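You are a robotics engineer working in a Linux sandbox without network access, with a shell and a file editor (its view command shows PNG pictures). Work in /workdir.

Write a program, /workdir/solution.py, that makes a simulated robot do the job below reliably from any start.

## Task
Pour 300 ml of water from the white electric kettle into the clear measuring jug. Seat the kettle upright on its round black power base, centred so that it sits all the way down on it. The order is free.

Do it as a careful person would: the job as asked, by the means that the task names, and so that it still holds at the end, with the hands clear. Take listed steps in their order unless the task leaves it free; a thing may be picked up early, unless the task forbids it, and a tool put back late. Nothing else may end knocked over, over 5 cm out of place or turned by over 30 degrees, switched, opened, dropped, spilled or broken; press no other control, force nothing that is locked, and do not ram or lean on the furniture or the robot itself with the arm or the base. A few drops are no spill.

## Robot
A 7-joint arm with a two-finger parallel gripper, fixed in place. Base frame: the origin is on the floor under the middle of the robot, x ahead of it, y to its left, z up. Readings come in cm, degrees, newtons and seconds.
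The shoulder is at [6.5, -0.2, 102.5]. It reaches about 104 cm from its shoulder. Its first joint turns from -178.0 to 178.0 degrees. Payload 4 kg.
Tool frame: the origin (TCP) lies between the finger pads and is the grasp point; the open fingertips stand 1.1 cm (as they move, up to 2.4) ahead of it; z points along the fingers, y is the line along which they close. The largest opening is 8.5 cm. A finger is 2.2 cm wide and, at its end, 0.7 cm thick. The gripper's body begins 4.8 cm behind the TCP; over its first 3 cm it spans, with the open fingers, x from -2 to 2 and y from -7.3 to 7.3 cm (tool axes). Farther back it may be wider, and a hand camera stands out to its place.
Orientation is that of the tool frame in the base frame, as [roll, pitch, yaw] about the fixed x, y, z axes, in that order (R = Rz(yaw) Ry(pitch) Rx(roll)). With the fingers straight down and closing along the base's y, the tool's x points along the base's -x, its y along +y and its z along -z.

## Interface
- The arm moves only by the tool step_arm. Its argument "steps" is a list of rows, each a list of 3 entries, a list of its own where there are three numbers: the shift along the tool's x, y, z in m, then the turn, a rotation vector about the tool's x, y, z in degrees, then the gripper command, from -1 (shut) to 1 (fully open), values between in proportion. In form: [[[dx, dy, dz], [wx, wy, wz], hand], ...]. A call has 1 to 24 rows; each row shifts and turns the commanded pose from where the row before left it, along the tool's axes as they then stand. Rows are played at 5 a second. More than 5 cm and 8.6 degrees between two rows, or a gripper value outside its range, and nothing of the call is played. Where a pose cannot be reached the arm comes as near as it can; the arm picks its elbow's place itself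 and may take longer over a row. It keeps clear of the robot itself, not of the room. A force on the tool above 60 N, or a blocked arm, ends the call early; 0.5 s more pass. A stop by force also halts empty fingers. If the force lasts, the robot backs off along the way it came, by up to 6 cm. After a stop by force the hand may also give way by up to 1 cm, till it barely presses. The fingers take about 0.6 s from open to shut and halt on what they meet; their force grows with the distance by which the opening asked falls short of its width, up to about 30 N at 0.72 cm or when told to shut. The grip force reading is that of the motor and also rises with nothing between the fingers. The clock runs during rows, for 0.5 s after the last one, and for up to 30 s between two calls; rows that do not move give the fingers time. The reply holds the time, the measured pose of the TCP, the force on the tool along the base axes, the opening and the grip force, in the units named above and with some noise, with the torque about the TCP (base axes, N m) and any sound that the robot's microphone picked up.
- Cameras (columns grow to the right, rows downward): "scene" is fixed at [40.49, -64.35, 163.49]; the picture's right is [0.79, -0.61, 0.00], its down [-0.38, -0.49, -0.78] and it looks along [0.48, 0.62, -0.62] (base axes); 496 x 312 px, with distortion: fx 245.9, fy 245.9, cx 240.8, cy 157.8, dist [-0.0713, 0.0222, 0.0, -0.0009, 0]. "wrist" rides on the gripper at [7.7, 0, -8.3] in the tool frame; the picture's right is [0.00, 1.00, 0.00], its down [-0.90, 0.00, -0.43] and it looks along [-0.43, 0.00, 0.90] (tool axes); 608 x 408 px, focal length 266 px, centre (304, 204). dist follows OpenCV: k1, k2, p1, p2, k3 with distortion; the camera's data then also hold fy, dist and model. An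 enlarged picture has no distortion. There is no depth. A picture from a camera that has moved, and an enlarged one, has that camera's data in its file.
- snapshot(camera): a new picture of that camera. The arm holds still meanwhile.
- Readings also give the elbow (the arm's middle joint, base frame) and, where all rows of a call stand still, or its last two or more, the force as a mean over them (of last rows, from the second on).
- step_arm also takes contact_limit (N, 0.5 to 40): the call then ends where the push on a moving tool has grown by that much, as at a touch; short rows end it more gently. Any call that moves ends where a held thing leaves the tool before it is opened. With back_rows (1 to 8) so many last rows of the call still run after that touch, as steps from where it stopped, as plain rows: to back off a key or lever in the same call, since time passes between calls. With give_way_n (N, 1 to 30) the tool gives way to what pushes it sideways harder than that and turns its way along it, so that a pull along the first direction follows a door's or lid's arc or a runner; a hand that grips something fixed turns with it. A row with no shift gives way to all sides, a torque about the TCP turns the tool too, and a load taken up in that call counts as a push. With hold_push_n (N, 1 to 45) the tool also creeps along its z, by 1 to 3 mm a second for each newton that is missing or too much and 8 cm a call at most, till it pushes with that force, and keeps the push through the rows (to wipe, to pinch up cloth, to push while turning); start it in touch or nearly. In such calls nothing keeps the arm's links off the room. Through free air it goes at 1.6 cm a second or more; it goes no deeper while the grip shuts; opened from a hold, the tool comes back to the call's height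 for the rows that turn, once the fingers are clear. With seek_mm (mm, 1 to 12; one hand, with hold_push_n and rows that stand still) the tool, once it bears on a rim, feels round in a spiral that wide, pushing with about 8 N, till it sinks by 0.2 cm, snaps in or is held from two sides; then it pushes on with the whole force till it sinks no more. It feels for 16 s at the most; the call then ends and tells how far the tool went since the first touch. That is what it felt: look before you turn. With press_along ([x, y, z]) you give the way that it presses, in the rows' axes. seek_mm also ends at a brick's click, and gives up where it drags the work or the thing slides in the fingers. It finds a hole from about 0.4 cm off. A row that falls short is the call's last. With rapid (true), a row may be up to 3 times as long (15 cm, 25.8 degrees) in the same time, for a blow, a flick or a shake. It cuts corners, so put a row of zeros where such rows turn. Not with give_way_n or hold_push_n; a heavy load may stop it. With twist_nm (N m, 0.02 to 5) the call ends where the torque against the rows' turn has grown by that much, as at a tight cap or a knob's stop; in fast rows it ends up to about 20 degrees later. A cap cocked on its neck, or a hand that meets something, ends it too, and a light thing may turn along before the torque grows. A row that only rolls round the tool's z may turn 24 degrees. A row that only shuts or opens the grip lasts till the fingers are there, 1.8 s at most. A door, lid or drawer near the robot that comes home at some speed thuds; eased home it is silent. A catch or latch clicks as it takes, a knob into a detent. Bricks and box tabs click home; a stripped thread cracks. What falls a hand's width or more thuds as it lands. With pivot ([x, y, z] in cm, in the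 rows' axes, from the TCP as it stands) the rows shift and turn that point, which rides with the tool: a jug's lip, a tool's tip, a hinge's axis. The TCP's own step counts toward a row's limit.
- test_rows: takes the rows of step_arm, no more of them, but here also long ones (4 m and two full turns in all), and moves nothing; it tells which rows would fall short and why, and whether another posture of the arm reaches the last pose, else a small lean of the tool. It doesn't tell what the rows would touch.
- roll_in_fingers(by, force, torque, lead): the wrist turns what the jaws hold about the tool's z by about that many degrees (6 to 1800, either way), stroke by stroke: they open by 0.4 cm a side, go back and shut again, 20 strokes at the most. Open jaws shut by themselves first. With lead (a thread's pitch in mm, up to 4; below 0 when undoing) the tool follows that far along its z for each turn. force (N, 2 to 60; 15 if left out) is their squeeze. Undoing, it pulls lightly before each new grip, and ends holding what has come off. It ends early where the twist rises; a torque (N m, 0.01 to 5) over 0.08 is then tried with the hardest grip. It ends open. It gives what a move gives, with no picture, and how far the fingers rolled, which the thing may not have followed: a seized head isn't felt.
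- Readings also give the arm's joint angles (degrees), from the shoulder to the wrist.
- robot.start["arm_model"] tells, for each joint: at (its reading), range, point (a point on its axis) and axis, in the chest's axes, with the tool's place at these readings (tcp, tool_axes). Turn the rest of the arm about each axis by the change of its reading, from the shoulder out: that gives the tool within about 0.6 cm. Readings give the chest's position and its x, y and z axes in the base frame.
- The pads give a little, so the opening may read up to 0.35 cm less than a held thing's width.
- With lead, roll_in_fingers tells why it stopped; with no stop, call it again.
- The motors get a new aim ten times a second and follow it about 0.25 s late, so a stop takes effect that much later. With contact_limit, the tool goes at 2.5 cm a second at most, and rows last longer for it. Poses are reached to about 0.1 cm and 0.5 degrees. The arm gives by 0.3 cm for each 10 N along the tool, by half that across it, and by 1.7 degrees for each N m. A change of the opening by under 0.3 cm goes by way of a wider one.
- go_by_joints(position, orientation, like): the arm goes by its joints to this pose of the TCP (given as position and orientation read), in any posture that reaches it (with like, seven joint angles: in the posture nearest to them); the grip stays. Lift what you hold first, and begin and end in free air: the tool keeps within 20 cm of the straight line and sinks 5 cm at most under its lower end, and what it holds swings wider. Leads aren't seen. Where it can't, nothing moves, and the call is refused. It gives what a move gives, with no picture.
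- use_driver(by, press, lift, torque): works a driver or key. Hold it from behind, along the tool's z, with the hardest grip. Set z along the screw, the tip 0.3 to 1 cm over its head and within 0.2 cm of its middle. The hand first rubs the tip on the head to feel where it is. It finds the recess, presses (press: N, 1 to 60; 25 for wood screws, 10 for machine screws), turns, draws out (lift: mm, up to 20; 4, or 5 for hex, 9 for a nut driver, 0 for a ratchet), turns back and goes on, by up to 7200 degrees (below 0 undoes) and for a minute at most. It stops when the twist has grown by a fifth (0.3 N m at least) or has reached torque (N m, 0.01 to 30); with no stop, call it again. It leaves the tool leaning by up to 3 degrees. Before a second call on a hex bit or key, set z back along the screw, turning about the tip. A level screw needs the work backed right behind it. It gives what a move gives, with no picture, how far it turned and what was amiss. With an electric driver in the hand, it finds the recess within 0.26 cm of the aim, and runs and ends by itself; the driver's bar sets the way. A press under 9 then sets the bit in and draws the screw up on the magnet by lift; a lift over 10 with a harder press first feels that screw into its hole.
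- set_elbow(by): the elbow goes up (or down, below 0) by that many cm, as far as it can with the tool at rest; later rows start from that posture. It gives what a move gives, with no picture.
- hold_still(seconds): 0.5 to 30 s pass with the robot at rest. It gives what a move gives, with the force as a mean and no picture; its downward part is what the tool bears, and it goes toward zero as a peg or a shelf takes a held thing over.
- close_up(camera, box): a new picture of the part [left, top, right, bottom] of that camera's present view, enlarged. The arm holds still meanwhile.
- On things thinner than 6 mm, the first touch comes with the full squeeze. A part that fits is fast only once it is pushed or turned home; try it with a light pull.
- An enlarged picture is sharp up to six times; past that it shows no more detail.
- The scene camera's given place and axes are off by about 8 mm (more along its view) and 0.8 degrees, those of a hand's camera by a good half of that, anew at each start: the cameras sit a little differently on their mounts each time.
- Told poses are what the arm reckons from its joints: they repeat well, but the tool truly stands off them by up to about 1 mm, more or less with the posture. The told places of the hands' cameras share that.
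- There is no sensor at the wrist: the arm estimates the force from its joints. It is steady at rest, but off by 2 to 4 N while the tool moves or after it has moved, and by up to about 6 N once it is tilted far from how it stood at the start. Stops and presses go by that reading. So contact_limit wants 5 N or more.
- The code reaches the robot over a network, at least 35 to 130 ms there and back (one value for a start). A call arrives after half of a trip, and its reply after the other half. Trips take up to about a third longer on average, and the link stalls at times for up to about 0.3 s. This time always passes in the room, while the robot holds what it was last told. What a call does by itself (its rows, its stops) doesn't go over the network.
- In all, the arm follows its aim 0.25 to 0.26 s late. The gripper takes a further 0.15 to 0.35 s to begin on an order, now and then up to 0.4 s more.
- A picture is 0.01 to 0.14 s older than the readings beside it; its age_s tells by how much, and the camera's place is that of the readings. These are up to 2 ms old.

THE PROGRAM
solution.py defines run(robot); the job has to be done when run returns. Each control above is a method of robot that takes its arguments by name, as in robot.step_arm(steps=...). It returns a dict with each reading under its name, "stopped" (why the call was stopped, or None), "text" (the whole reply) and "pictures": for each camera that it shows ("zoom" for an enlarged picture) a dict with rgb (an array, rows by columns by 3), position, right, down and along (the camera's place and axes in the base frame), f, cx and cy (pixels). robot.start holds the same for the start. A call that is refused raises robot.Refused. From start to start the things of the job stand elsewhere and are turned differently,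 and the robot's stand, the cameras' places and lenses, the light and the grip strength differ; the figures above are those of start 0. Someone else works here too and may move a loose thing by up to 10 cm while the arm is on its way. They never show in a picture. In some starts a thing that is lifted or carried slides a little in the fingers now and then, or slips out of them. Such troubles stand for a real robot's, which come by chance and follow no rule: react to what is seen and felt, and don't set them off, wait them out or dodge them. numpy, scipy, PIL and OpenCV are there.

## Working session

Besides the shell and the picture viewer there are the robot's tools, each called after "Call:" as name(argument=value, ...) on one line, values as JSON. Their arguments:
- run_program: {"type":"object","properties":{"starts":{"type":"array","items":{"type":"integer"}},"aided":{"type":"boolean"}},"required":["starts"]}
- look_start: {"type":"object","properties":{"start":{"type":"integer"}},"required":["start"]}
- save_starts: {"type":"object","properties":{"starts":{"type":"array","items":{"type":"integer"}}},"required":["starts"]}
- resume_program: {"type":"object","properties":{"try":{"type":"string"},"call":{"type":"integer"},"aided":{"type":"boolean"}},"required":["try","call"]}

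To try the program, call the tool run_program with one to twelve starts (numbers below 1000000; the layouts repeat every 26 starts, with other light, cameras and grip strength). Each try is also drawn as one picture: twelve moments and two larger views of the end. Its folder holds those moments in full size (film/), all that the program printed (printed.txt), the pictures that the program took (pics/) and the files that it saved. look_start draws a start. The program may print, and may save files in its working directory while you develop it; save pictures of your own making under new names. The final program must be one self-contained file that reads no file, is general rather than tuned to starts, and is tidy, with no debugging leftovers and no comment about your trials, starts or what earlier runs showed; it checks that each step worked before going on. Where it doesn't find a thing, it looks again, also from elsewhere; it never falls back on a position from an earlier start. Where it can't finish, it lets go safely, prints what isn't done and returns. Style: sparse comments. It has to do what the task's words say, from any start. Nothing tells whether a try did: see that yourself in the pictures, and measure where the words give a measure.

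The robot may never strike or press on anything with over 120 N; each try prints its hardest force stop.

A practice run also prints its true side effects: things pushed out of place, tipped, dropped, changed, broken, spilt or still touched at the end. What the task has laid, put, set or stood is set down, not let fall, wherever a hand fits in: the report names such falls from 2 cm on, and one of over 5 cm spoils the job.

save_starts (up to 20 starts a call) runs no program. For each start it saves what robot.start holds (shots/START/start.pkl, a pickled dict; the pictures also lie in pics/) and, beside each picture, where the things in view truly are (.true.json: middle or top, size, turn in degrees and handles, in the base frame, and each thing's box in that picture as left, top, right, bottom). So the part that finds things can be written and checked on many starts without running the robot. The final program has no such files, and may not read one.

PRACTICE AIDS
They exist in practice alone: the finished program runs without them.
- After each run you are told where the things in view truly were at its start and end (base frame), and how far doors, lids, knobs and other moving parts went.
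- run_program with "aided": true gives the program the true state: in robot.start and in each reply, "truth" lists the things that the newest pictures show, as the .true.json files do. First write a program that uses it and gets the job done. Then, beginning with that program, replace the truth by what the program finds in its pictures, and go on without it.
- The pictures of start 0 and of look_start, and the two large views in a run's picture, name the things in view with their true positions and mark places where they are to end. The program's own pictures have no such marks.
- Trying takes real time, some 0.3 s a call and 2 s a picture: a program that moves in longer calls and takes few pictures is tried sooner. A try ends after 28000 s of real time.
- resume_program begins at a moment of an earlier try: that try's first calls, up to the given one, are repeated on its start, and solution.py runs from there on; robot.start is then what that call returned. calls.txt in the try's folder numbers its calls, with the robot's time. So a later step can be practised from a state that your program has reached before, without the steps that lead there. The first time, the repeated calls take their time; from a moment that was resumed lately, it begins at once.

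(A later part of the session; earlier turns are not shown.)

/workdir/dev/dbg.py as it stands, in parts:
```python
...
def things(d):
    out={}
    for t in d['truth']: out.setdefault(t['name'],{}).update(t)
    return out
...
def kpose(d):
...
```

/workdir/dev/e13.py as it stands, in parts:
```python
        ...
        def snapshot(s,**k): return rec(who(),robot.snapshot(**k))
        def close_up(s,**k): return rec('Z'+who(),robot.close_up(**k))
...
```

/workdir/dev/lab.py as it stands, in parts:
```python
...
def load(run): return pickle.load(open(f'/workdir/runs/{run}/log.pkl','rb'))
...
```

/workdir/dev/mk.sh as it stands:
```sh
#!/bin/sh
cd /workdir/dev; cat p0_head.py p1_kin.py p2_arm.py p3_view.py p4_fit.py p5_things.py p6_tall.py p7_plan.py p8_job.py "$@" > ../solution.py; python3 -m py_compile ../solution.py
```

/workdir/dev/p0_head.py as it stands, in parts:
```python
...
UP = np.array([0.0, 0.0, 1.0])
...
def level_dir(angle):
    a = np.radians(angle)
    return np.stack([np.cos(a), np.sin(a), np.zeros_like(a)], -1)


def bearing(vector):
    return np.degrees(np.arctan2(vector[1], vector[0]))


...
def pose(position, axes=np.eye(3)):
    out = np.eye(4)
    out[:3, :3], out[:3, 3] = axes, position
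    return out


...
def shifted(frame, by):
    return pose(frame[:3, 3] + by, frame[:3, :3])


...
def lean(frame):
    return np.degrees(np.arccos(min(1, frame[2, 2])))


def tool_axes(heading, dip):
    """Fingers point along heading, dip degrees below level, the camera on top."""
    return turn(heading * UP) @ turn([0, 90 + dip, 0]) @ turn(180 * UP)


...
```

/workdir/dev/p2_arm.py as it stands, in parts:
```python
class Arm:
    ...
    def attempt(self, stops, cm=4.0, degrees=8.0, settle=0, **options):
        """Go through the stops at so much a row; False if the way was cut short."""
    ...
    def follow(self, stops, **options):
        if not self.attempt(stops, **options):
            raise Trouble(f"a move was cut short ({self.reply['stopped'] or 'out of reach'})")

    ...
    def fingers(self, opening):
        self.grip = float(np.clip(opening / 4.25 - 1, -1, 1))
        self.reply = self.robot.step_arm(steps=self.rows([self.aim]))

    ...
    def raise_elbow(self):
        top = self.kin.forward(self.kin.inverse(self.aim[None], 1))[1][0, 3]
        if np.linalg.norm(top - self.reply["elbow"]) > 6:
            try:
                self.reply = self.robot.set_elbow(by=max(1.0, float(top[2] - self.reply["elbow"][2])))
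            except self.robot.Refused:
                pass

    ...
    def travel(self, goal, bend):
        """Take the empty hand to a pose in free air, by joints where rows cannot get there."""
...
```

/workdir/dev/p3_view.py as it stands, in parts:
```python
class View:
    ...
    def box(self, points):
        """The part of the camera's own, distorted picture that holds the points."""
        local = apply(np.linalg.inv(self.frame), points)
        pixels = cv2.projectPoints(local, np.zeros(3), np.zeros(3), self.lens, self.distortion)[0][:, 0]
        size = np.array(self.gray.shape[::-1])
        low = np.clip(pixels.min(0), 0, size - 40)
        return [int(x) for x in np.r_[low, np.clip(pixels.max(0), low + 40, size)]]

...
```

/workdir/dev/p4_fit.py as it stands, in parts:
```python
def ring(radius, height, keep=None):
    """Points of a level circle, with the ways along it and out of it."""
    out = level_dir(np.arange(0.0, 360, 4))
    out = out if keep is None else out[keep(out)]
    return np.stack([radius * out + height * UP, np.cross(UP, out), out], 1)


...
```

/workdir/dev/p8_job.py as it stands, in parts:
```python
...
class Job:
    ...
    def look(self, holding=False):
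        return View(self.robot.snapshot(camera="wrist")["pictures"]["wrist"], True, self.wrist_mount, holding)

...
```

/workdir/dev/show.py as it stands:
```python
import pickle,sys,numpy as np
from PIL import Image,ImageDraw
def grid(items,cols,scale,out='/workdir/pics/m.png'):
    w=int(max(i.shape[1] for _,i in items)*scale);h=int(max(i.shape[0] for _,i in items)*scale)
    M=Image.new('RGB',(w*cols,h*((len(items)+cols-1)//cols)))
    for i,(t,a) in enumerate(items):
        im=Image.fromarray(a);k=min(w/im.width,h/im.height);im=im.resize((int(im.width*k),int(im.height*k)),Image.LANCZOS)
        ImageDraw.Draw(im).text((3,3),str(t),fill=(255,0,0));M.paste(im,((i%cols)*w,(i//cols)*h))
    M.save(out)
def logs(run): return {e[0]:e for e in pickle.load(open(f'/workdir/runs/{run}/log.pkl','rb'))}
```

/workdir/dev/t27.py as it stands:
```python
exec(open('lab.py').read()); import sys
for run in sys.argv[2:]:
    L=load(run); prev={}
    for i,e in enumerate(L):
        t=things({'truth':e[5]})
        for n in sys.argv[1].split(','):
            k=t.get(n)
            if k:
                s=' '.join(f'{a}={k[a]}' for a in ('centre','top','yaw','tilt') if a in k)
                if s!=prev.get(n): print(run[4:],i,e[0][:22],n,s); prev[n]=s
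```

Call:
run_program(starts=[12,19,20], aided=true)

```text
start 12: the program ran to its end; ended at 2 s after 12 calls; force stops 0; side effects: none; picture: runs/032_start12/film.png
truly, at the start (base frame, cm): electric kettle middle [41.2, 44.7, 97.8], turned 12.0 degrees; measuring jug middle [45.4, 1.5, 95.2], turned 72.0 degrees; kettle base top [90.2, 13.2, 91.0], turned -83.0 degrees; kettle lid middle [38.4, 44.1, 107.9], turned to -0.0 degrees (shut 0.0, open 82.0); kettle switch middle [45.6, 35.8, 90.2], turned to -0.0 degrees (shut 0.0, open 14.0)
truly, at the end (base frame, cm): electric kettle middle [41.2, 44.7, 97.8], turned 12.0 degrees; measuring jug middle [45.4, 1.5, 95.2], turned 72.0 degrees; kettle base top [90.2, 13.2, 91.0], turned -83.0 degrees; kettle lid middle [38.4, 44.1, 107.9], turned to -0.0 degrees (shut 0.0, open 82.0); kettle switch middle [45.6, 35.8, 90.2], turned to -0.0 degrees (shut 0.0, open 14.0)
truly, parts that move: kettle lid turns from 0 (shut) to 82 (open) degrees: -0 at the start, -0 to -0 on the way, -0 at the end; kettle switch turns from 0 (shut) to 14 (open) degrees: -0 at the start, -0 to -0 on the way, -0 at the end

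start 19: the program ran to its end; ended at 11 s after 12 calls; force stops 0; side effects: none; picture: runs/032_start19/film.png
truly, at the start (base frame, cm): electric kettle middle [34.4, 22.3, 97.8], turned -90.0 degrees; measuring jug middle [31.8, -7.6, 95.2], turned 162.0 degrees; kettle base top [82.7, 0.8, 90.0], turned -114.0 degrees; dish cloth middle [40.9, -26.3, 89.4], its own corners [[38.8, -22.6, 88.1], [35.0, -28.3, 88.1], [48.1, -33.5, 88.1], [50.4, -14.9, 88.1]], 30% lying open; kitchen scale tare button middle [57.5, -18.6, 89.9], slid to -0.0 (shut 0.0, open 0.2); kettle lid middle [34.5, 25.1, 107.9], turned to -0.0 degrees (shut 0.0, open 82.0)
truly, at the end (base frame, cm): electric kettle middle [34.4, 22.3, 97.8], turned -90.0 degrees; measuring jug middle [31.8, -7.6, 95.2], turned 162.0 degrees; kettle base top [82.7, 0.8, 90.0], turned -114.0 degrees; lid middle [84.0, -19.0, 104.7], turned -90.0 degrees; glass storage jar middle [84.0, -19.0, 96.2], turned -90.0 degrees; kettle base plug middle [91.9, -7.0, 97.5], turned -90.0 degrees; teapot lid middle [69.4, -32.5, 100.9], turned 0.0 degrees; kitchen scale middle [65.9, -12.8, 88.9], turned -88.0 degrees; lunch box lid middle [97.1, 0.0, 115.0], turned to -0.0 degrees (shut 0.0, open 105.0); cereal bowl middle [97.4, -22.0, 111.7], turned -90.0 degrees; lunch box middle [97.4, 0.0, 110.4], turned -93.0 degrees; kitchen scale tare button middle [57.5, -18.6, 89.9], slid to -0.0 (shut 0.0, open 0.2); kettle base middle [82.7, 0.8, 89.5], turned -114.0 degrees; teapot middle [69.0, -32.5, 93.9], turned 0.0 degrees; kettle base cord middle [89.5, -4.3, 90.2]; dial middle [97.4, -37.0, 113.1], turned to 0.0 degrees (shut 0.0, open 355.0)
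truly, parts that move: kitchen scale tare button slides from 0 (shut) to 2 (open) mm: -0 at the start, -0 to -0 on the way, -0 at the end; kettle lid turns from 0 (shut) to 82 (open) degrees: -0 at the start, -0 to -0 on the way, -0 at the end; lunch box lid turns from 0 (shut) to 105 (open) degrees: -0 at the start, -0 to -0 on the way, -0 at the end; dial turns from 0 (shut) to 355 (open) degrees: 0 at the start, 0 to 0 on the way, 0 at the end

start 20: the program ran to its end; ended at 8 s after 12 calls; force stops 0; side effects: none; picture: runs/032_start20/film.png
truly, at the start (base frame, cm): electric kettle middle [37.0, 25.9, 97.8], turned 175.0 degrees; measuring jug middle [40.2, -3.9, 95.2], turned -174.0 degrees; kettle base top [87.1, 8.5, 90.6], turned 125.0 degrees; dish cloth middle [45.9, -16.3, 89.4], its own corners [[43.8, -12.6, 88.1], [40.0, -18.3, 88.1], [53.1, -23.5, 88.1], [55.4, -4.9, 88.1]], 30% lying open; kettle lid middle [39.8, 25.6, 107.9], turned to -0.0 degrees (shut 0.0, open 82.0); kitchen scale tare button middle [61.6, -9.0, 89.9], slid to -0.0 (shut 0.0, open 0.2)
truly, at the end (base frame, cm): electric kettle middle [37.0, 25.9, 97.8], turned 175.0 degrees; measuring jug middle [40.2, -3.9, 95.2], turned -174.0 degrees; kettle base top [87.1, 8.5, 90.6], turned 125.0 degrees; lid middle [89.0, -9.0, 104.7], turned -90.0 degrees; lunch box lid middle [102.1, 10.0, 115.0], turned to -0.0 degrees (shut 0.0, open 105.0); lunch box middle [102.4, 10.0, 110.4], turned -93.0 degrees; kitchen scale middle [70.2, -3.4, 88.9], turned -89.0 degrees; kettle base plug middle [96.9, 3.0, 97.5], turned -90.0 degrees; kettle base middle [87.1, 8.4, 90.1], turned 125.0 degrees; kettle base cord middle [88.4, 4.3, 90.2]; glass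 storage jar middle [89.0, -9.0, 96.2], turned -90.0 degrees; kitchen scale tare button middle [61.6, -9.0, 89.9], slid to -0.0 (shut 0.0, open 0.2); teapot lid middle [74.4, -22.5, 100.9], turned 0.0 degrees; cereal bowl middle [102.4, -12.0, 111.7], turned -90.0 degrees; teacup middle [102.4, 31.0, 111.4], turned -60.0 degrees; teapot middle [74.0, -22.5, 93.9], turned 0.0 degrees
truly, parts that move: kettle lid turns from 0 (shut) to 82 (open) degrees: -0 at the start, -0 to -0 on the way, -0 at the end; kitchen scale tare button slides from 0 (shut) to 2 (open) mm: -0 at the start, -0 to -0 on the way, -0 at the end; lunch box lid turns from 0 (shut) to 105 (open) degrees: -0 at the start, -0 to -0 on the way, -0 at the end
```

```bash
cd /workdir/dev; python3 - <<'E'
exec(open('lab.py').read())
it=[]
for s in (12,19,20):
    for p in pickle.load(open(f'../runs/032_start{s}/z.pkl','rb')): it.append((s,(255*(p['rgb']/255.)**.5).astype(np.uint8)))
grid(it,3,1)
E
cat ../runs/032_start12/calls.txt
```

```text
1 0.1 s test_rows
2 0.3 s snapshot
3 0.5 s close_up
4 0.6 s test_rows
5 0.8 s snapshot
6 1.0 s close_up
7 1.1 s test_rows
8 1.3 s snapshot
9 1.5 s close_up
```

View /workdir/pics/m.png

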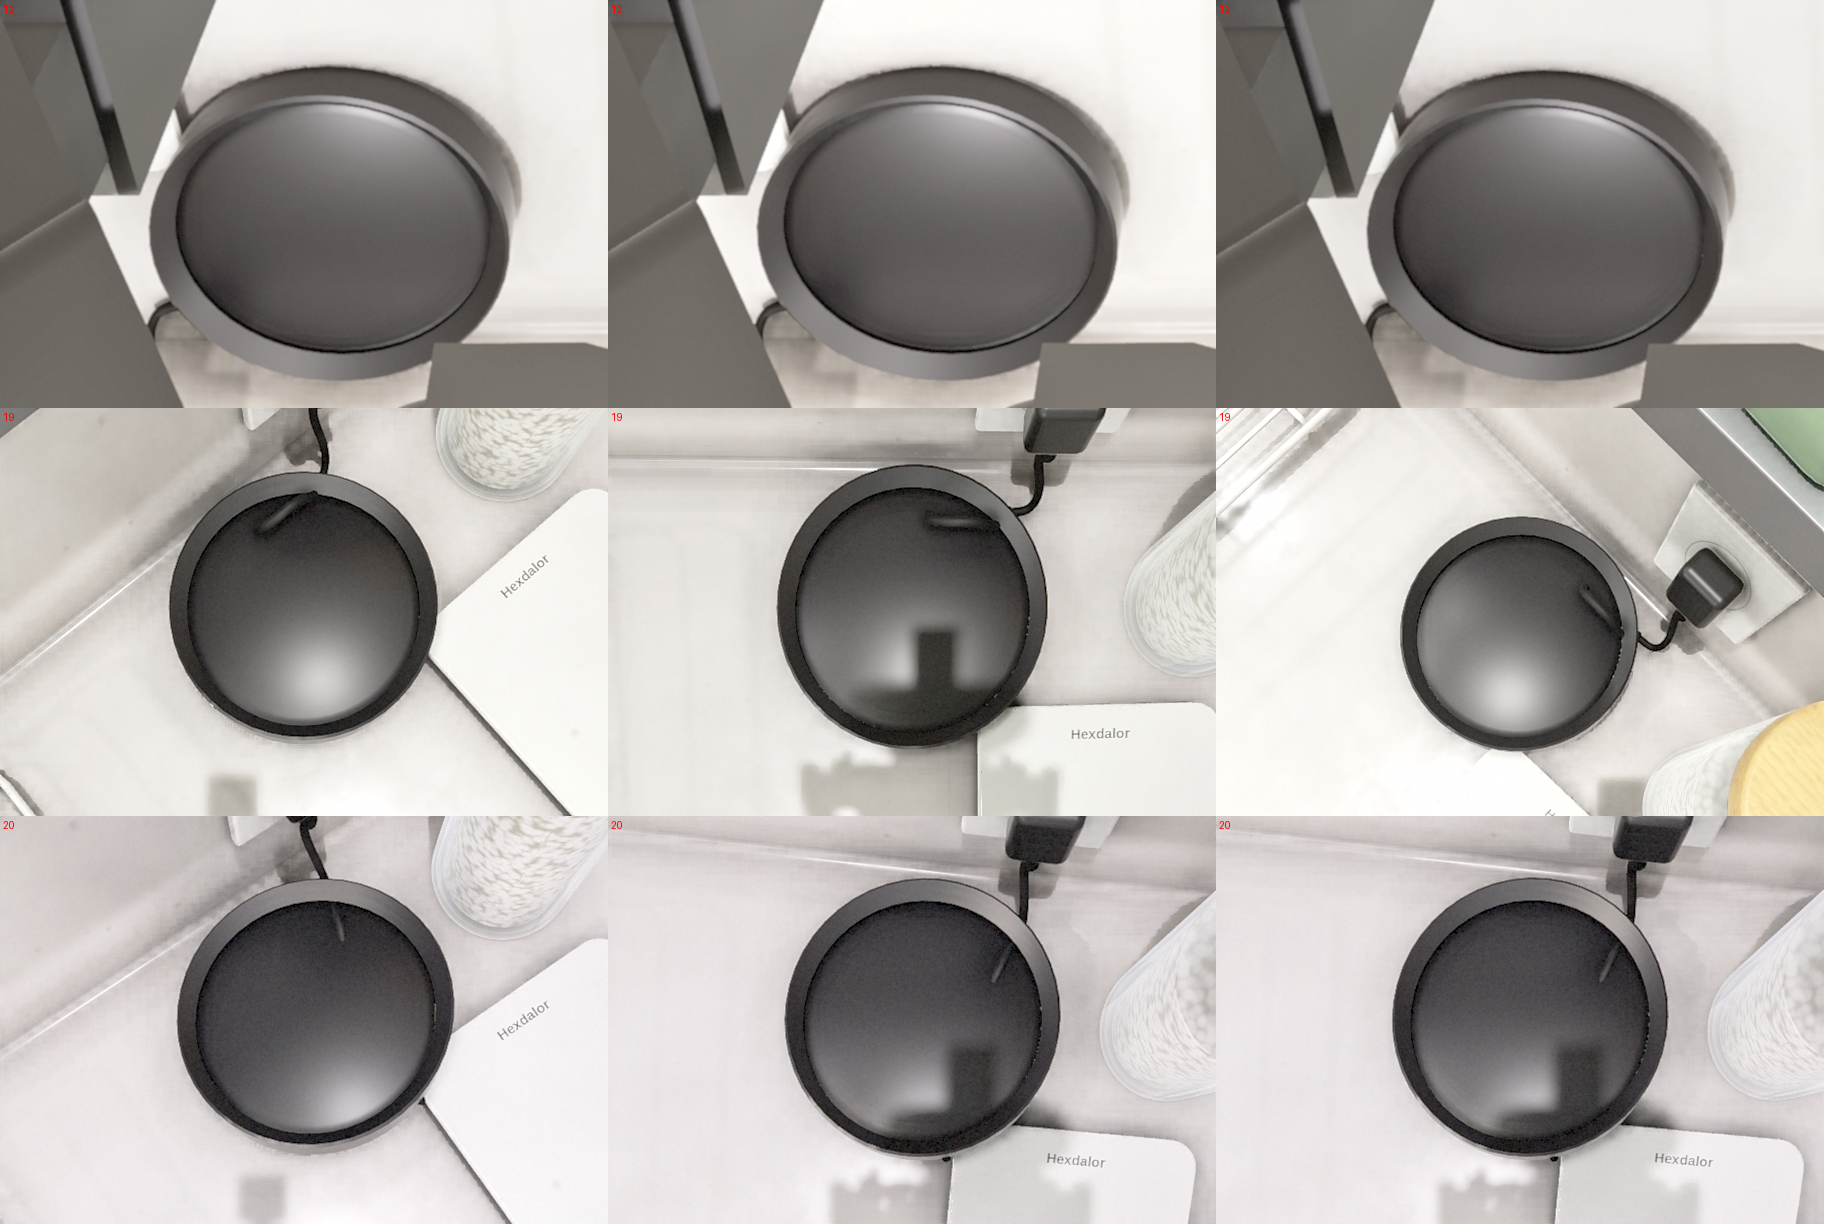

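```bash
cd /workdir/dev; python3 - <<'E'
exec(open('lab.py').read())
it=[]
for run,ids in (('031_start19',(31,32,36,44,48,57,61)),('031_start20',(30,31,35))):
    L=load(run)
    for i in ids:
        t=things({'truth':L[i][5]}); T=kpose({'truth':L[i][5]})
        print(run,i,None if T is None else (T[:3,3],'yaw %.0f lean %.1f toward %.0f'%(bearing(T[:3,0]),lean(T),bearing(T[:3,2]))),t.get('kettle base cord'))
    print(t.get('kettle base'),t.get('kitchen scale'))
import os
for s in (12,19,20):
    for f in glob.glob(f'../shots/{s}/pics/*scene.true.json'):
        for t in json.load(open(f)):
            if 'base' in t['name']: print(s,t)
E
python3 - <<'E'
from PIL import Image
a=Image.open('/workdir/runs/031_start19/film.png'); print(a.size); w,h=a.size; a.crop((0,int(h*.58),w,h)).save('/workdir/pics/m.png')
E
```

```text
031_start19 31 (array([82.17,  0.97, 91.56]), 'yaw -116 lean 3.1 toward 127') {'name': 'kettle base cord', 'centre': [89.5, -4.4, 90.2], 'corners': [[90.8, -7.3, 91.0], [89.2, -0.4, 89.7], [88.3, -0.6, 90.9], [90.2, -7.5, 89.0]], 'top_z': 94.5}
031_start19 32 (array([82.86,  0.83, 90.74]), 'yaw -114 lean 8.4 toward 158') {'name': 'kettle base cord', 'centre': [89.8, -4.4, 90.2], 'corners': [[90.8, -7.3, 90.3], [90.0, -0.6, 89.0], [88.6, -0.7, 90.7], [90.6, -7.3, 88.9]], 'top_z': 94.5}
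031_start19 36 (array([82.86,  0.83, 90.74]), 'yaw -114 lean 8.4 toward 158') {'name': 'kettle base cord', 'centre': [89.8, -4.4, 90.2], 'corners': [[90.8, -7.3, 90.3], [90.0, -0.6, 89.0], [88.6, -0.7, 90.7], [90.6, -7.3, 88.9]], 'top_z': 94.5}
031_start19 44 (array([83.44,  1.  , 90.61]), 'yaw -109 lean 8.2 toward -178') {'name': 'kettle base cord', 'centre': [90.2, -4.4, 90.2], 'corners': [[91.0, -7.2, 90.3], [90.4, -0.4, 89.0], [89.4, -0.4, 90.3], [90.9, -7.2, 89.6]], 'top_z': 94.5}
031_start19 48 (array([83.44,  1.03, 90.62]), 'yaw -108 lean 8.2 toward -176') {'name': 'kettle base cord', 'centre': [90.2, -4.4, 90.2], 'corners': [[91.0, -7.2, 90.3], [90.4, -0.4, 89.0], [89.4, -0.4, 90.3], [90.9, -7.2, 89.6]], 'top_z': 94.5}
031_start19 57 (array([84.27,  1.04, 90.55]), 'yaw -121 lean 7.1 toward 161') {'name': 'kettle base cord', 'centre': [90.2, -4.7, 90.1], 'corners': [[91.0, -7.4, 90.3], [90.3, -0.7, 89.0], [89.4, -0.7, 90.3], [90.7, -7.3, 88.9]], 'top_z': 94.5}
031_start19 61 (array([84.24,  1.06, 90.68]), 'yaw -121 lean 8.3 toward -178') {'name': 'kettle base cord', 'centre': [90.2, -4.7, 90.2], 'corners': [[91.0, -7.4, 90.3], [90.3, -0.7, 89.0], [89.3, -0.7, 90.3], [90.7, -7.3, 88.9]], 'top_z': 94.5}
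{'name': 'kettle base', 'top': [84.0, 0.5, 90.0], 'size': [17.9, 17.9, 2.3], 'yaw': -115.0, 'centre': [84.1, 0.5, 89.5], 'tilt': 2, 'foot_top_z': [87.8, 91.1]} {'name': 'kitchen scale', 'centre': [65.9, -12.8, 88.9], 'size': [17.0, 22.0, 1.8], 'yaw': -88.0, 'tilt': 0, 'foot_top_z': [88.0, 89.8]}
031_start20 30 (array([86.96,  8.01, 91.1 ]), 'yaw -123 lean 2.3 toward 43') None
031_start20 31 (array([87.57,  7.96, 90.68]), 'yaw -119 lean 4.3 toward 24') None
031_start20 35 (array([87.57,  7.96, 90.68]), 'yaw -119 lean 4.3 toward 24') None
{'name': 'kettle base', 'top': [87.8, 8.7, 90.4], 'size': [17.9, 17.9, 2.3], 'yaw': 129.0, 'centre': [87.7, 8.7, 89.9], 'tilt': 6, 'foot_top_z': [87.5, 92.3]} {'name': 'kitchen scale', 'centre': [70.2, -3.6, 88.9], 'size': [17.0, 22.0, 1.8], 'yaw': -88.0, 'tilt': 0, 'foot_top_z': [88.0, 89.8]}
(1280, 1000)Traceback (most recent call last):
  File "<stdin>", line 13, in <module>
TypeError: string indices must be integers, not 'str'
```

View /workdir/pics/m.png

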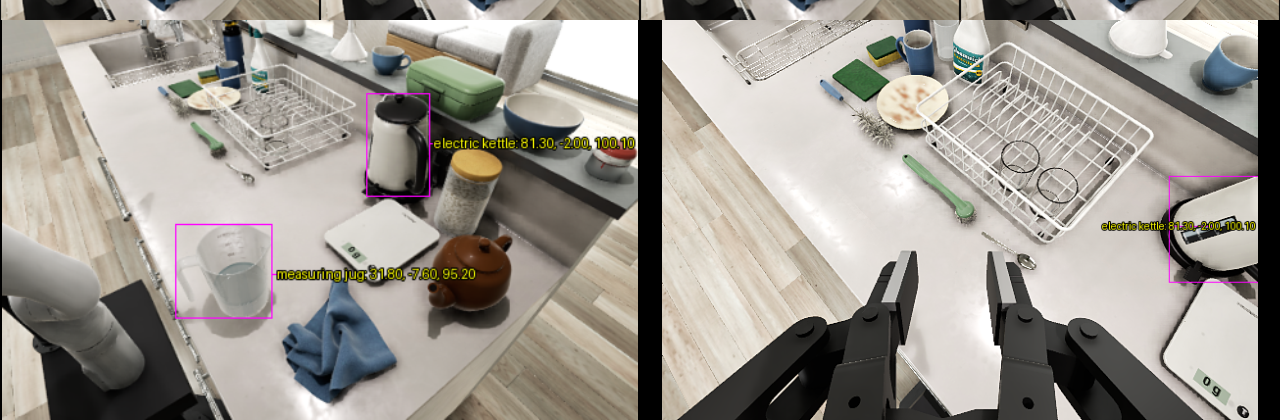

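```bash
cd /workdir/dev; for r in 024 025 026 027 028 029; do echo $r; cat ../runs/${r}_start12/printed.txt | tail -2 | cut -c1-200; done; python3 t27.py "kettle base" 024_start12 | cut -c1-130 | awk 'NR<3 || /withdraw/' | head -20; python3 - <<'E'
exec(open('lab.py').read())
for s in range(26):
    tr=json.load(open(glob.glob(f'../shots/{s}/pics/*scene.true.json')[0])); tr=tr if isinstance(tr,list) else tr['things']
    t=things({'truth':tr}); b=t['kettle base']; print(s,b['top'],b['yaw'],end=' | ')
E
```

```text
024
Trouble: a move was cut short (out of reach).
Not done: the kettle is not seated on its base.
025
026
027
028
029
start12 0 start kettle base top=[90.2, 13.2, 91.0] yaw=-83.0
start12 57 see_held/seat kettle base centre=[90.3, 13.2, 90.5] top=[90.2, 13.2, 91.0] yaw=-83.0 tilt=10
start12 59 withdraw/set_down/seat kettle base centre=[90.1, 12.9, 89.9] top=[90.0, 12.9, 90.4] yaw=-87.0 tilt=5
start12 60 withdraw/set_down/seat kettle base centre=[90.1, 12.9, 89.9] top=[90.0, 12.9, 90.4] yaw=-87.0 tilt=6
start12 70 withdraw/set_down/seat kettle base centre=[90.1, 12.8, 89.5] top=[90.1, 12.8, 90.0] yaw=-91.0 tilt=2
start12 81 withdraw/set_down/seat kettle base centre=[90.1, 12.7, 89.4] top=[90.1, 12.7, 89.9] yaw=-91.0 tilt=2
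start12 92 withdraw/set_down/seat kettle base centre=[90.2, 12.7, 89.4] top=[90.1, 12.7, 89.9] yaw=-91.0 tilt=2
start12 103 withdraw/set_down/seat kettle base centre=[90.2, 12.7, 89.4] top=[90.2, 12.7, 89.9] yaw=-91.0 tilt=2
0 [84.4, 7.7, 89.7] -79.0 | 1 [68.8, 21.4, 89.7] -84.0 | 2 [81.8, 17.2, 89.7] -92.0 | 3 [84.0, 25.0, 89.7] -90.0 | 4 [71.3, 14.3, 89.7] -96.0 | 5 [73.2, 17.3, 89.7] -87.0 | 6 [69.2, -47.9, 89.7] -127.0 | 7 [80.1, 21.0, 89.7] -83.0 | 8 [78.8, 17.7, 89.7] -84.0 | 9 [76.2, 26.3, 89.7] -174.0 | 10 [77.8, 29.6, 89.7] 178.0 | 11 [74.0, 30.0, 89.7] -90.0 | 12 [90.2, 13.2, 91.0] -83.0 | 13 [79.0, 15.0, 89.7] -90.0 | 14 [82.4, 15.4, 89.7] 179.0 | 15 [66.8, 12.8, 89.7] -88.0 | 16 [71.5, 19.5, 89.7] -104.0 | 17 [71.4, 20.3, 89.7] -72.0 | 18 [84.0, 20.0, 89.7] -90.0 | 19 [82.7, 0.8, 90.0] -114.0 | 20 [87.1, 8.5, 90.6] 125.0 | 21 [74.0, 20.0, 89.7] -90.0 | 22 [80.2, 30.3, 89.7] -160.0 | 23 [76.2, -50.3, 89.7] -129.0 | 24 [82.5, 26.9, 89.7] -174.0 | 25 [72.1, 13.9, 89.7] -82.0 | 
```

```bash
cd /workdir/dev; python3 - <<'E'
exec(open('lab.py').read())
L=load('024_start12'); prev=None
for i,e in enumerate(L):
    t=things({'truth':e[5]}); c=t.get('kettle base cord'); p=t.get('kettle base plug'); T=kpose({'truth':e[5]})
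    s=(c and (c['centre'],c['corners']),p and p.get('centre'))
    if c and s!=prev: print(i,e[0][:20],s); prev=s
for i in (59,63,70,81,92,103,len(L)-1):
    T=kpose({'truth':L[i][5]}); print(i,L[i][0],None if T is None else (T[:3,3],'yaw %.0f lean %.1f toward %.0f'%(bearing(T[:3,0]),lean(T),bearing(T[:3,2]))))
E
for r in 025 026 027 028 029; do tail -1 ../runs/${r}_start12/calls.txt; done; grep -n "STOP\|down\|seated" ../runs/024_start12/notes.txt | cut -c1-170 | tail -22
```

```text
57 see_held/seat (([100.6, 6.7, 89.9], [[100.7, 1.4, 89.3], [100.8, 12.3, 88.3], [100.5, 12.6, 88.9], [100.5, 1.6, 88.6]]), [101.9, 3.0, 97.5])
59 withdraw/set_down/se (([100.5, 6.5, 89.6], [[100.8, 1.3, 89.3], [100.8, 12.3, 88.4], [100.3, 12.3, 88.9], [100.7, 1.5, 88.6]]), None)
60 withdraw/set_down/se (([100.5, 6.5, 89.6], [[100.8, 1.3, 89.3], [100.8, 12.3, 88.4], [100.3, 12.3, 88.9], [100.7, 1.5, 88.6]]), [101.9, 3.0, 97.5])
65 see_kettle/hook_kett (([100.5, 6.4, 89.6], [[100.8, 1.3, 89.3], [100.8, 12.3, 88.4], [100.2, 12.2, 88.9], [100.7, 1.4, 88.6]]), [101.9, 3.0, 97.5])
66 see_held/hook_kettle (([100.6, 6.5, 89.7], [[100.8, 1.3, 89.3], [100.8, 12.3, 88.4], [100.3, 12.3, 89.0], [100.7, 1.4, 88.6]]), [101.9, 3.0, 97.5])
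70 withdraw/set_down/se (([100.5, 6.4, 89.5], [[100.8, 1.3, 89.3], [100.7, 12.2, 88.4], [100.1, 12.0, 88.8], [100.6, 1.4, 88.6]]), None)
71 withdraw/set_down/se (([100.5, 6.4, 89.5], [[100.8, 1.3, 89.3], [100.7, 12.2, 88.4], [100.1, 12.0, 88.8], [100.6, 1.4, 88.6]]), [101.9, 3.0, 97.5])
76 see_kettle/hook_kett (([100.6, 6.4, 89.4], [[100.8, 1.3, 89.3], [100.7, 12.2, 88.4], [100.1, 12.0, 88.7], [100.8, 1.3, 89.3]]), [101.9, 3.0, 97.5])
77 see_held/hook_kettle (([100.6, 6.4, 89.7], [[100.8, 1.3, 89.3], [100.7, 12.2, 88.4], [100.3, 12.2, 89.0], [100.7, 1.4, 88.6]]), [101.9, 3.0, 97.5])
81 withdraw/set_down/se (([100.6, 6.3, 89.5], [[100.8, 1.3, 89.3], [100.7, 12.2, 88.4], [100.1, 12.0, 88.8], [100.6, 1.4, 88.6]]), None)
82 withdraw/set_down/se (([100.6, 6.3, 89.5], [[100.8, 1.3, 89.3], [100.7, 12.2, 88.4], [100.1, 12.0, 88.8], [100.6, 1.4, 88.6]]), [101.9, 3.0, 97.5])
87 see_kettle/hook_kett (([100.6, 6.3, 89.4], [[100.8, 1.3, 89.3], [100.7, 12.2, 88.4], [100.1, 12.0, 88.8], [100.6, 1.4, 88.6]]), [101.9, 3.0, 97.5])
88 see_held/hook_kettle (([100.6, 6.4, 89.7], [[100.8, 1.3, 89.3], [100.8, 12.2, 88.4], [100.3, 12.2, 89.0], [100.7, 1.4, 88.6]]), [101.9, 3.0, 97.5])
92 withdraw/set_down/se (([100.6, 6.3, 89.5], [[100.8, 1.3, 89.3], [100.7, 12.2, 88.4], [100.1, 12.0, 88.8], [100.8, 1.3, 89.3]]), None)
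93 withdraw/set_down/se (([100.6, 6.3, 89.5], [[100.8, 1.3, 89.3], [100.7, 12.2, 88.4], [100.1, 12.0, 88.8], [100.8, 1.3, 89.3]]), [101.9, 3.0, 97.5])
98 see_kettle/hook_kett (([100.6, 6.3, 89.4], [[100.8, 1.3, 89.3], [100.7, 12.2, 88.4], [100.1, 12.0, 88.8], [100.8, 1.3, 89.3]]), [101.9, 3.0, 97.5])
99 see_held/hook_kettle (([100.6, 6.4, 89.7], [[100.8, 1.3, 89.3], [100.8, 12.2, 88.4], [100.3, 12.2, 89.0], [100.7, 1.4, 88.6]]), [101.9, 3.0, 97.5])
103 withdraw/set_down/se (([100.6, 6.3, 89.5], [[100.8, 1.3, 89.3], [100.7, 12.2, 88.4], [100.1, 12.0, 88.8], [100.8, 1.3, 89.3]]), None)
104 withdraw/set_down/se (([100.6, 6.3, 89.5], [[100.8, 1.3, 89.3], [100.7, 12.2, 88.4], [100.1, 12.0, 88.8], [100.8, 1.3, 89.3]]), [101.9, 3.0, 97.5])
59 withdraw/set_down/seat (array([90.58, 13.11, 90.39]), 'yaw -106 lean 5.5 toward 167')
63 see_kettle/hook_kettle/pick_up (array([90.58, 13.1 , 90.39]), 'yaw -106 lean 5.5 toward 167')
70 withdraw/set_down/seat (array([90.4 , 12.85, 89.94]), 'yaw -112 lean 2.4 toward 127')
81 withdraw/set_down/seat (array([90.4 , 12.91, 89.85]), 'yaw -113 lean 2.3 toward 113')
92 withdraw/set_down/seat (array([90.38, 12.7 , 89.86]), 'yaw -112 lean 2.2 toward 117')
103 withdraw/set_down/seat (array([90.6 , 12.92, 89.87]), 'yaw -113 lean 2.0 toward 118')
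110 Zinspect_jug/<module> None
194 268.6 s hold_still
223 310.3 s hold_still
4 6.7 s hold_still
250 351.3 s hold_still
304 432.2 s hold_still
9:62 #17 STOP set_elbow None t: 61.5 position: [43.53, 34.24, 99.26] orientation: [-110.0, -0.1, -26.4] force: [-2.3, 1.9, -1.1] torque: [0.06, 0.01, -0.4] width: 3.51 gr
11:64 #18 STOP step_arm None t: 64.3 position: [45.65, 38.53, 99.45] orientation: [-99.2, 0.2, -26.2] force: [-3.9, 0.1, -0.7] torque: [-0.03, 0.0, -0.58] width: 3.51 gra
37:259 #59 down None -5.70 -0.20 -6.30
38:268 #63 seated 0.87 0.35 0.40 0.81 -0.38 4.56 | r 0 0 1 s 0.1 0.0 0.2
47:301 #70 down None -4.70 0.10 -8.50
48:310 #74 seated 0.87 0.37 0.52 0.18 -0.80 8.24 | r 1 0 1 s 0.0 0.1 0.2
57:341 #81 down None -4.30 -0.10 -8.20
58:350 #85 seated 0.85 0.35 0.48 0.31 -0.86 8.73 | r 0 0 1 s 0.0 0.0 0.2
67:381 #92 down None -5.50 -1.00 -8.10
68:390 #96 seated 0.87 0.35 0.37 0.03 -0.83 8.68 | r 0 0 1 s 0.1 0.0 0.2
77:422 #103 down None -3.80 -0.40 -7.60
78:431 #107 seated 0.87 0.44 0.65 0.34 -0.94 8.94 | r 0 0 1 s 0.1 0.1 0.1
```

```bash
cd /workdir/dev; cat > e15.py <<'E'

def note(*a,**k): pass
def run(robot):
    J=Job(robot); A=J.arm; b=np.array(things(robot.start)['kettle base']['top']); out=[]
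    a0=bearing(b-A.kin.shoulder); way=level_dir(115.)
    def see(tag):
        r=robot.snapshot(camera='wrist'); t=things(r); k=t['kettle base']; out.append(r['pictures']['wrist'])
        print(tag,np.round(A.reply['position'],1),np.round(A.reply['force']),k['top'],k['yaw'],k.get('tilt'),t.get('kitchen scale',{}).get('centre'))
    ax=tool_axes(a0,50); spot=b+5*way
    A.fingers(0)
    print(A.travel(pose(spot+16*UP-8*level_dir(a0),ax),1)); A.raise_elbow(); see('hover')
    A.follow([pose(spot+5*UP,ax)],cm=2)
    print(A.attempt([pose(spot-.5*UP,ax)],cm=.3,contact_limit=6)); see('touch')
    for i in range(4):
        A.attempt([shifted(A.aim,1.2*way)],cm=.4); see('drag')
    A.follow([shifted(A.aim,4*UP),pose(spot+16*UP-8*level_dir(a0),ax)],cm=2); robot.hold_still(seconds=2); see('end')
    v=J.look(); out.append(robot.close_up(camera='wrist',box=v.box(b+np.r_[ring(15,-2)[:,0],ring(12,8)[:,0]]))['pictures']['zoom'])
    pickle.dump(out,open('z.pkl','wb'))
E
./mk.sh dbg.py e15.py
```

```text
(no output)
```

Call:
run_program(starts=[12,19,20], aided=true)

```text
start 12: the program ran to its end; ended at 29 s after 22 calls; force stops 0; side effects: none; picture: runs/033_start12/film.png
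truly, at the start (base frame, cm): electric kettle middle [41.2, 44.7, 97.8], turned 12.0 degrees; measuring jug middle [45.4, 1.5, 95.2], turned 72.0 degrees; kettle base top [90.2, 13.2, 91.0], turned -83.0 degrees; kettle lid middle [38.4, 44.1, 107.9], turned to -0.0 degrees (shut 0.0, open 82.0); kettle switch middle [45.6, 35.8, 90.2], turned to -0.0 degrees (shut 0.0, open 14.0)
truly, at the end (base frame, cm): electric kettle middle [41.2, 44.7, 97.8], turned 12.0 degrees; measuring jug middle [45.4, 1.5, 95.2], turned 72.0 degrees; kettle base top [89.9, 14.0, 90.9], turned -87.0 degrees; kettle base middle [89.9, 14.0, 90.4], turned -87.0 degrees; kettle base plug middle [101.9, 3.0, 97.5], turned -90.0 degrees; kitchen scale middle [76.1, -2.7, 88.9], turned -89.0 degrees; lunch box middle [107.4, 10.0, 110.4], turned -93.0 degrees; tumbler middle [74.2, 40.5, 95.0], turned -90.0 degrees; kettle base cord middle [100.4, 6.7, 89.9]; lunch box lid middle [107.1, 10.0, 115.0], turned to -0.0 degrees (shut 0.0, open 105.0); lid middle [94.0, -9.0, 104.7], turned -90.0 degrees; teacup middle [107.4, 31.0, 111.4], turned -60.0 degrees; glass storage jar middle [94.0, -9.0, 96.2], turned -90.0 degrees; kitchen scale tare button middle [67.6, -8.4, 89.9], slid to -0.0 (shut 0.0, open 0.2); teaspoon middle [61.0, 39.5, 88.7], turned -82.0 degrees; tumbler middle [74.2, 50.0, 95.0], turned -90.0 degrees
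truly, parts that move: kettle lid turns from 0 (shut) to 82 (open) degrees: -0 at the start, -0 to -0 on the way, -0 at the end; kettle switch turns from 0 (shut) to 14 (open) degrees: -0 at the start, -0 to -0 on the way, -0 at the end; lunch box lid turns from 0 (shut) to 105 (open) degrees: -0 at the start, -0 to -0 on the way, -0 at the end; kitchen scale tare button slides from 0 (shut) to 2 (open) mm: -0 at the start, -0 to -0 on the way, -0 at the end
True
hover [ 80.2  16.5 107. ] [-2.  0. -2.] [90.2, 13.2, 91.0] -83.0 10 [76.1, -2.7, 88.9]
False
touch [88.2 17.8 92.9] [-2.  0.  2.] [90.2, 13.2, 90.9] -84.0 9 [76.1, -2.7, 88.9]
drag [87.6 18.7 92.8] [-2. -2.  2.] [90.0, 13.5, 90.9] -85.0 9 [76.1, -2.7, 88.9]
drag [87.1 19.9 92.8] [-2. -1.  1.] [90.0, 13.4, 90.9] -85.0 9 [76.1, -2.7, 88.9]
drag [86.6 21.  92.7] [-0. -1. -0.] [89.7, 13.8, 90.9] -86.0 9 [76.1, -2.7, 88.9]
drag [86.2 22.  92.8] [-0. -4.  1.] [89.5, 14.5, 90.9] -86.0 9 [76.1, -2.7, 88.9]
end [ 80.3  16.4 106.9] [-1.  1. -2.] [89.9, 14.0, 90.9] -87.0 9 [76.1, -2.7, 88.9]

start 19: the program ran to its end; ended at 25 s after 21 calls; force stops 0; side effects: none; picture: runs/033_start19/film.png
truly, at the start (base frame, cm): electric kettle middle [34.4, 22.3, 97.8], turned -90.0 degrees; measuring jug middle [31.8, -7.6, 95.2], turned 162.0 degrees; kettle base top [82.7, 0.8, 90.0], turned -114.0 degrees; dish cloth middle [40.9, -26.3, 89.4], its own corners [[38.8, -22.6, 88.1], [35.0, -28.3, 88.1], [48.1, -33.5, 88.1], [50.4, -14.9, 88.1]], 30% lying open; kitchen scale tare button middle [57.5, -18.6, 89.9], slid to -0.0 (shut 0.0, open 0.2); kettle lid middle [34.5, 25.1, 107.9], turned to -0.0 degrees (shut 0.0, open 82.0)
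truly, at the end (base frame, cm): electric kettle middle [34.4, 22.3, 97.8], turned -90.0 degrees; measuring jug middle [31.8, -7.6, 95.2], turned 162.0 degrees; kettle base top [82.4, 1.4, 90.0], turned -120.0 degrees; kettle base middle [82.4, 1.3, 89.5], turned -120.0 degrees; kettle base plug middle [91.9, -7.0, 97.5], turned -90.0 degrees; kettle base cord middle [89.0, -4.5, 90.3]; kitchen scale middle [65.9, -12.8, 88.9], turned -88.0 degrees; lunch box middle [97.4, 0.0, 110.4], turned -93.0 degrees; lunch box lid middle [97.1, 0.0, 115.0], turned to -0.0 degrees (shut 0.0, open 105.0); lid middle [84.0, -19.0, 104.7], turned -90.0 degrees; tumbler middle [64.2, 30.5, 95.0], turned -90.0 degrees; glass storage jar middle [84.0, -19.0, 96.2], turned -90.0 degrees; teacup middle [97.4, 21.0, 111.4], turned -60.0 degrees; kitchen scale tare button middle [57.5, -18.6, 89.9], slid to -0.0 (shut 0.0, open 0.2); teaspoon middle [51.0, 29.5, 88.7], turned -82.0 degrees; cereal bowl middle [97.4, -22.0, 111.7], turned -90.0 degrees
truly, parts that move: kitchen scale tare button slides from 0 (shut) to 2 (open) mm: -0 at the start, -0 to -0 on the way, -0 at the end; kettle lid turns from 0 (shut) to 82 (open) degrees: -0 at the start, -0 to -0 on the way, -0 at the end; lunch box lid turns from 0 (shut) to 105 (open) degrees: -0 at the start, -0 to -0 on the way, -0 at the end
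True
hover [ 72.5   5.4 106. ] [-1.  0.  2.] [82.7, 0.8, 90.0] -114.0 2 [65.9, -12.8, 88.9]
False
touch [80.6  5.4 92.3] [1. 1. 3.] [82.8, 0.7, 90.0] -115.0 3 [65.9, -12.8, 88.9]
drag [80.   6.5 92.3] [-1.  0.  2.] [82.8, 0.8, 90.0] -115.0 3 [65.9, -12.8, 88.9]
drag [79.5  7.5 92.3] [-1.  0.  2.] [82.8, 0.8, 90.0] -115.0 3 [65.9, -12.8, 88.9]
drag [79.1  8.6 92.3] [ 1. -2.  4.] [82.5, 1.3, 90.0] -116.0 3 [65.9, -12.8, 88.9]
drag [78.5  9.7 92.4] [ 0. -2.  5.] [81.7, 2.3, 90.0] -118.0 3 [65.9, -12.8, 88.9]
end [ 72.5   5.3 106. ] [-0.  2.  2.] [82.4, 1.4, 90.0] -120.0 3 [65.9, -12.8, 88.9]

start 20: the program ran to its end; ended at 26 s after 21 calls; force stops 0; side effects: none; picture: runs/033_start20/film.png
truly, at the start (base frame, cm): electric kettle middle [37.0, 25.9, 97.8], turned 175.0 degrees; measuring jug middle [40.2, -3.9, 95.2], turned -174.0 degrees; kettle base top [87.1, 8.5, 90.6], turned 125.0 degrees; dish cloth middle [45.9, -16.3, 89.4], its own corners [[43.8, -12.6, 88.1], [40.0, -18.3, 88.1], [53.1, -23.5, 88.1], [55.4, -4.9, 88.1]], 30% lying open; kettle lid middle [39.8, 25.6, 107.9], turned to -0.0 degrees (shut 0.0, open 82.0); kitchen scale tare button middle [61.6, -9.0, 89.9], slid to -0.0 (shut 0.0, open 0.2)
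truly, at the end (base frame, cm): electric kettle middle [37.0, 25.9, 97.8], turned 175.0 degrees; measuring jug middle [40.2, -3.9, 95.2], turned -174.0 degrees; kettle base top [86.9, 10.5, 90.1], turned 127.0 degrees; kettle base middle [86.8, 10.5, 89.6], turned 127.0 degrees; kettle base cord middle [88.2, 5.7, 89.9]; kettle base plug middle [96.9, 3.0, 97.5], turned -90.0 degrees; kitchen scale middle [70.2, -3.4, 88.9], turned -89.0 degrees; lid middle [89.0, -9.0, 104.7], turned -90.0 degrees; lunch box middle [102.4, 10.0, 110.4], turned -93.0 degrees; lunch box lid middle [102.1, 10.0, 115.0], turned to -0.0 degrees (shut 0.0, open 105.0); glass storage jar middle [89.0, -9.0, 96.2], turned -90.0 degrees; teacup middle [102.4, 31.0, 111.4], turned -60.0 degrees; tumbler middle [69.2, 40.5, 95.0], turned -90.0 degrees; cereal bowl middle [102.4, -12.0, 111.7], turned -90.0 degrees; teaspoon middle [56.0, 39.5, 88.7], turned -82.0 degrees; teapot middle [74.0, -22.5, 93.9], turned 0.0 degrees
truly, parts that move: kettle lid turns from 0 (shut) to 82 (open) degrees: -0 at the start, -0 to -0 on the way, -0 at the end; kitchen scale tare button slides from 0 (shut) to 2 (open) mm: -0 at the start, -0 to -0 on the way, -0 at the end; lunch box lid turns from 0 (shut) to 105 (open) degrees: -0 at the start, -0 to -0 on the way, -0 at the end
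True
hover [ 77.1  12.3 106.6] [-2. -1.  2.] [87.1, 8.5, 90.6] 125.0 7 [70.2, -3.4, 88.9]
False
touch [85.  13.  92.8] [-2. -1.  3.] [87.2, 8.5, 90.6] 127.0 7 [70.2, -3.4, 88.9]
drag [84.5 14.2 92.8] [-1. -2. -0.] [87.2, 8.7, 90.6] 127.0 7 [70.2, -3.4, 88.9]
drag [84.  15.3 92.7] [-2. -1. -1.] [87.2, 8.7, 90.6] 128.0 7 [70.2, -3.4, 88.9]
drag [83.5 16.4 92.8] [ 0. -0.  2.] [87.3, 9.3, 90.4] 128.0 6 [70.2, -3.4, 88.9]
drag [83.  17.3 92.8] [ 0. -4.  2.] [87.0, 10.1, 90.4] 128.0 6 [70.2, -3.4, 88.9]
end [ 77.   12.2 106.5] [-4.  0.  2.] [86.9, 10.5, 90.1] 127.0 3 [70.2, -3.4, 88.9]
```

```bash
cd /workdir/dev; cat ../runs/033_start*/printed.txt; python3 - <<'E'
exec(open('lab.py').read())
it=[]
for s in (12,19,20):
    P=pickle.load(open(f'../runs/033_start{s}/z.pkl','rb'))
    for i in (0,1,-1): it.append((s,(255*(P[i]['rgb']/255.)**.5).astype(np.uint8)))
grid(it,3,.8)
E
```

```text
True
hover [ 80.2  16.5 107. ] [-2.  0. -2.] [90.2, 13.2, 91.0] -83.0 10 [76.1, -2.7, 88.9]
False
touch [88.2 17.8 92.9] [-2.  0.  2.] [90.2, 13.2, 90.9] -84.0 9 [76.1, -2.7, 88.9]
drag [87.6 18.7 92.8] [-2. -2.  2.] [90.0, 13.5, 90.9] -85.0 9 [76.1, -2.7, 88.9]
drag [87.1 19.9 92.8] [-2. -1.  1.] [90.0, 13.4, 90.9] -85.0 9 [76.1, -2.7, 88.9]
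drag [86.6 21.  92.7] [-0. -1. -0.] [89.7, 13.8, 90.9] -86.0 9 [76.1, -2.7, 88.9]
drag [86.2 22.  92.8] [-0. -4.  1.] [89.5, 14.5, 90.9] -86.0 9 [76.1, -2.7, 88.9]
end [ 80.3  16.4 106.9] [-1.  1. -2.] [89.9, 14.0, 90.9] -87.0 9 [76.1, -2.7, 88.9]
True
hover [ 72.5   5.4 106. ] [-1.  0.  2.] [82.7, 0.8, 90.0] -114.0 2 [65.9, -12.8, 88.9]
False
touch [80.6  5.4 92.3] [1. 1. 3.] [82.8, 0.7, 90.0] -115.0 3 [65.9, -12.8, 88.9]
drag [80.   6.5 92.3] [-1.  0.  2.] [82.8, 0.8, 90.0] -115.0 3 [65.9, -12.8, 88.9]
drag [79.5  7.5 92.3] [-1.  0.  2.] [82.8, 0.8, 90.0] -115.0 3 [65.9, -12.8, 88.9]
drag [79.1  8.6 92.3] [ 1. -2.  4.] [82.5, 1.3, 90.0] -116.0 3 [65.9, -12.8, 88.9]
drag [78.5  9.7 92.4] [ 0. -2.  5.] [81.7, 2.3, 90.0] -118.0 3 [65.9, -12.8, 88.9]
end [ 72.5   5.3 106. ] [-0.  2.  2.] [82.4, 1.4, 90.0] -120.0 3 [65.9, -12.8, 88.9]
True
hover [ 77.1  12.3 106.6] [-2. -1.  2.] [87.1, 8.5, 90.6] 125.0 7 [70.2, -3.4, 88.9]
False
touch [85.  13.  92.8] [-2. -1.  3.] [87.2, 8.5, 90.6] 127.0 7 [70.2, -3.4, 88.9]
drag [84.5 14.2 92.8] [-1. -2. -0.] [87.2, 8.7, 90.6] 127.0 7 [70.2, -3.4, 88.9]
drag [84.  15.3 92.7] [-2. -1. -1.] [87.2, 8.7, 90.6] 128.0 7 [70.2, -3.4, 88.9]
drag [83.5 16.4 92.8] [ 0. -0.  2.] [87.3, 9.3, 90.4] 128.0 6 [70.2, -3.4, 88.9]
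drag [83.  17.3 92.8] [ 0. -4.  2.] [87.0, 10.1, 90.4] 128.0 6 [70.2, -3.4, 88.9]
end [ 77.   12.2 106.5] [-4.  0.  2.] [86.9, 10.5, 90.1] 127.0 3 [70.2, -3.4, 88.9]
```

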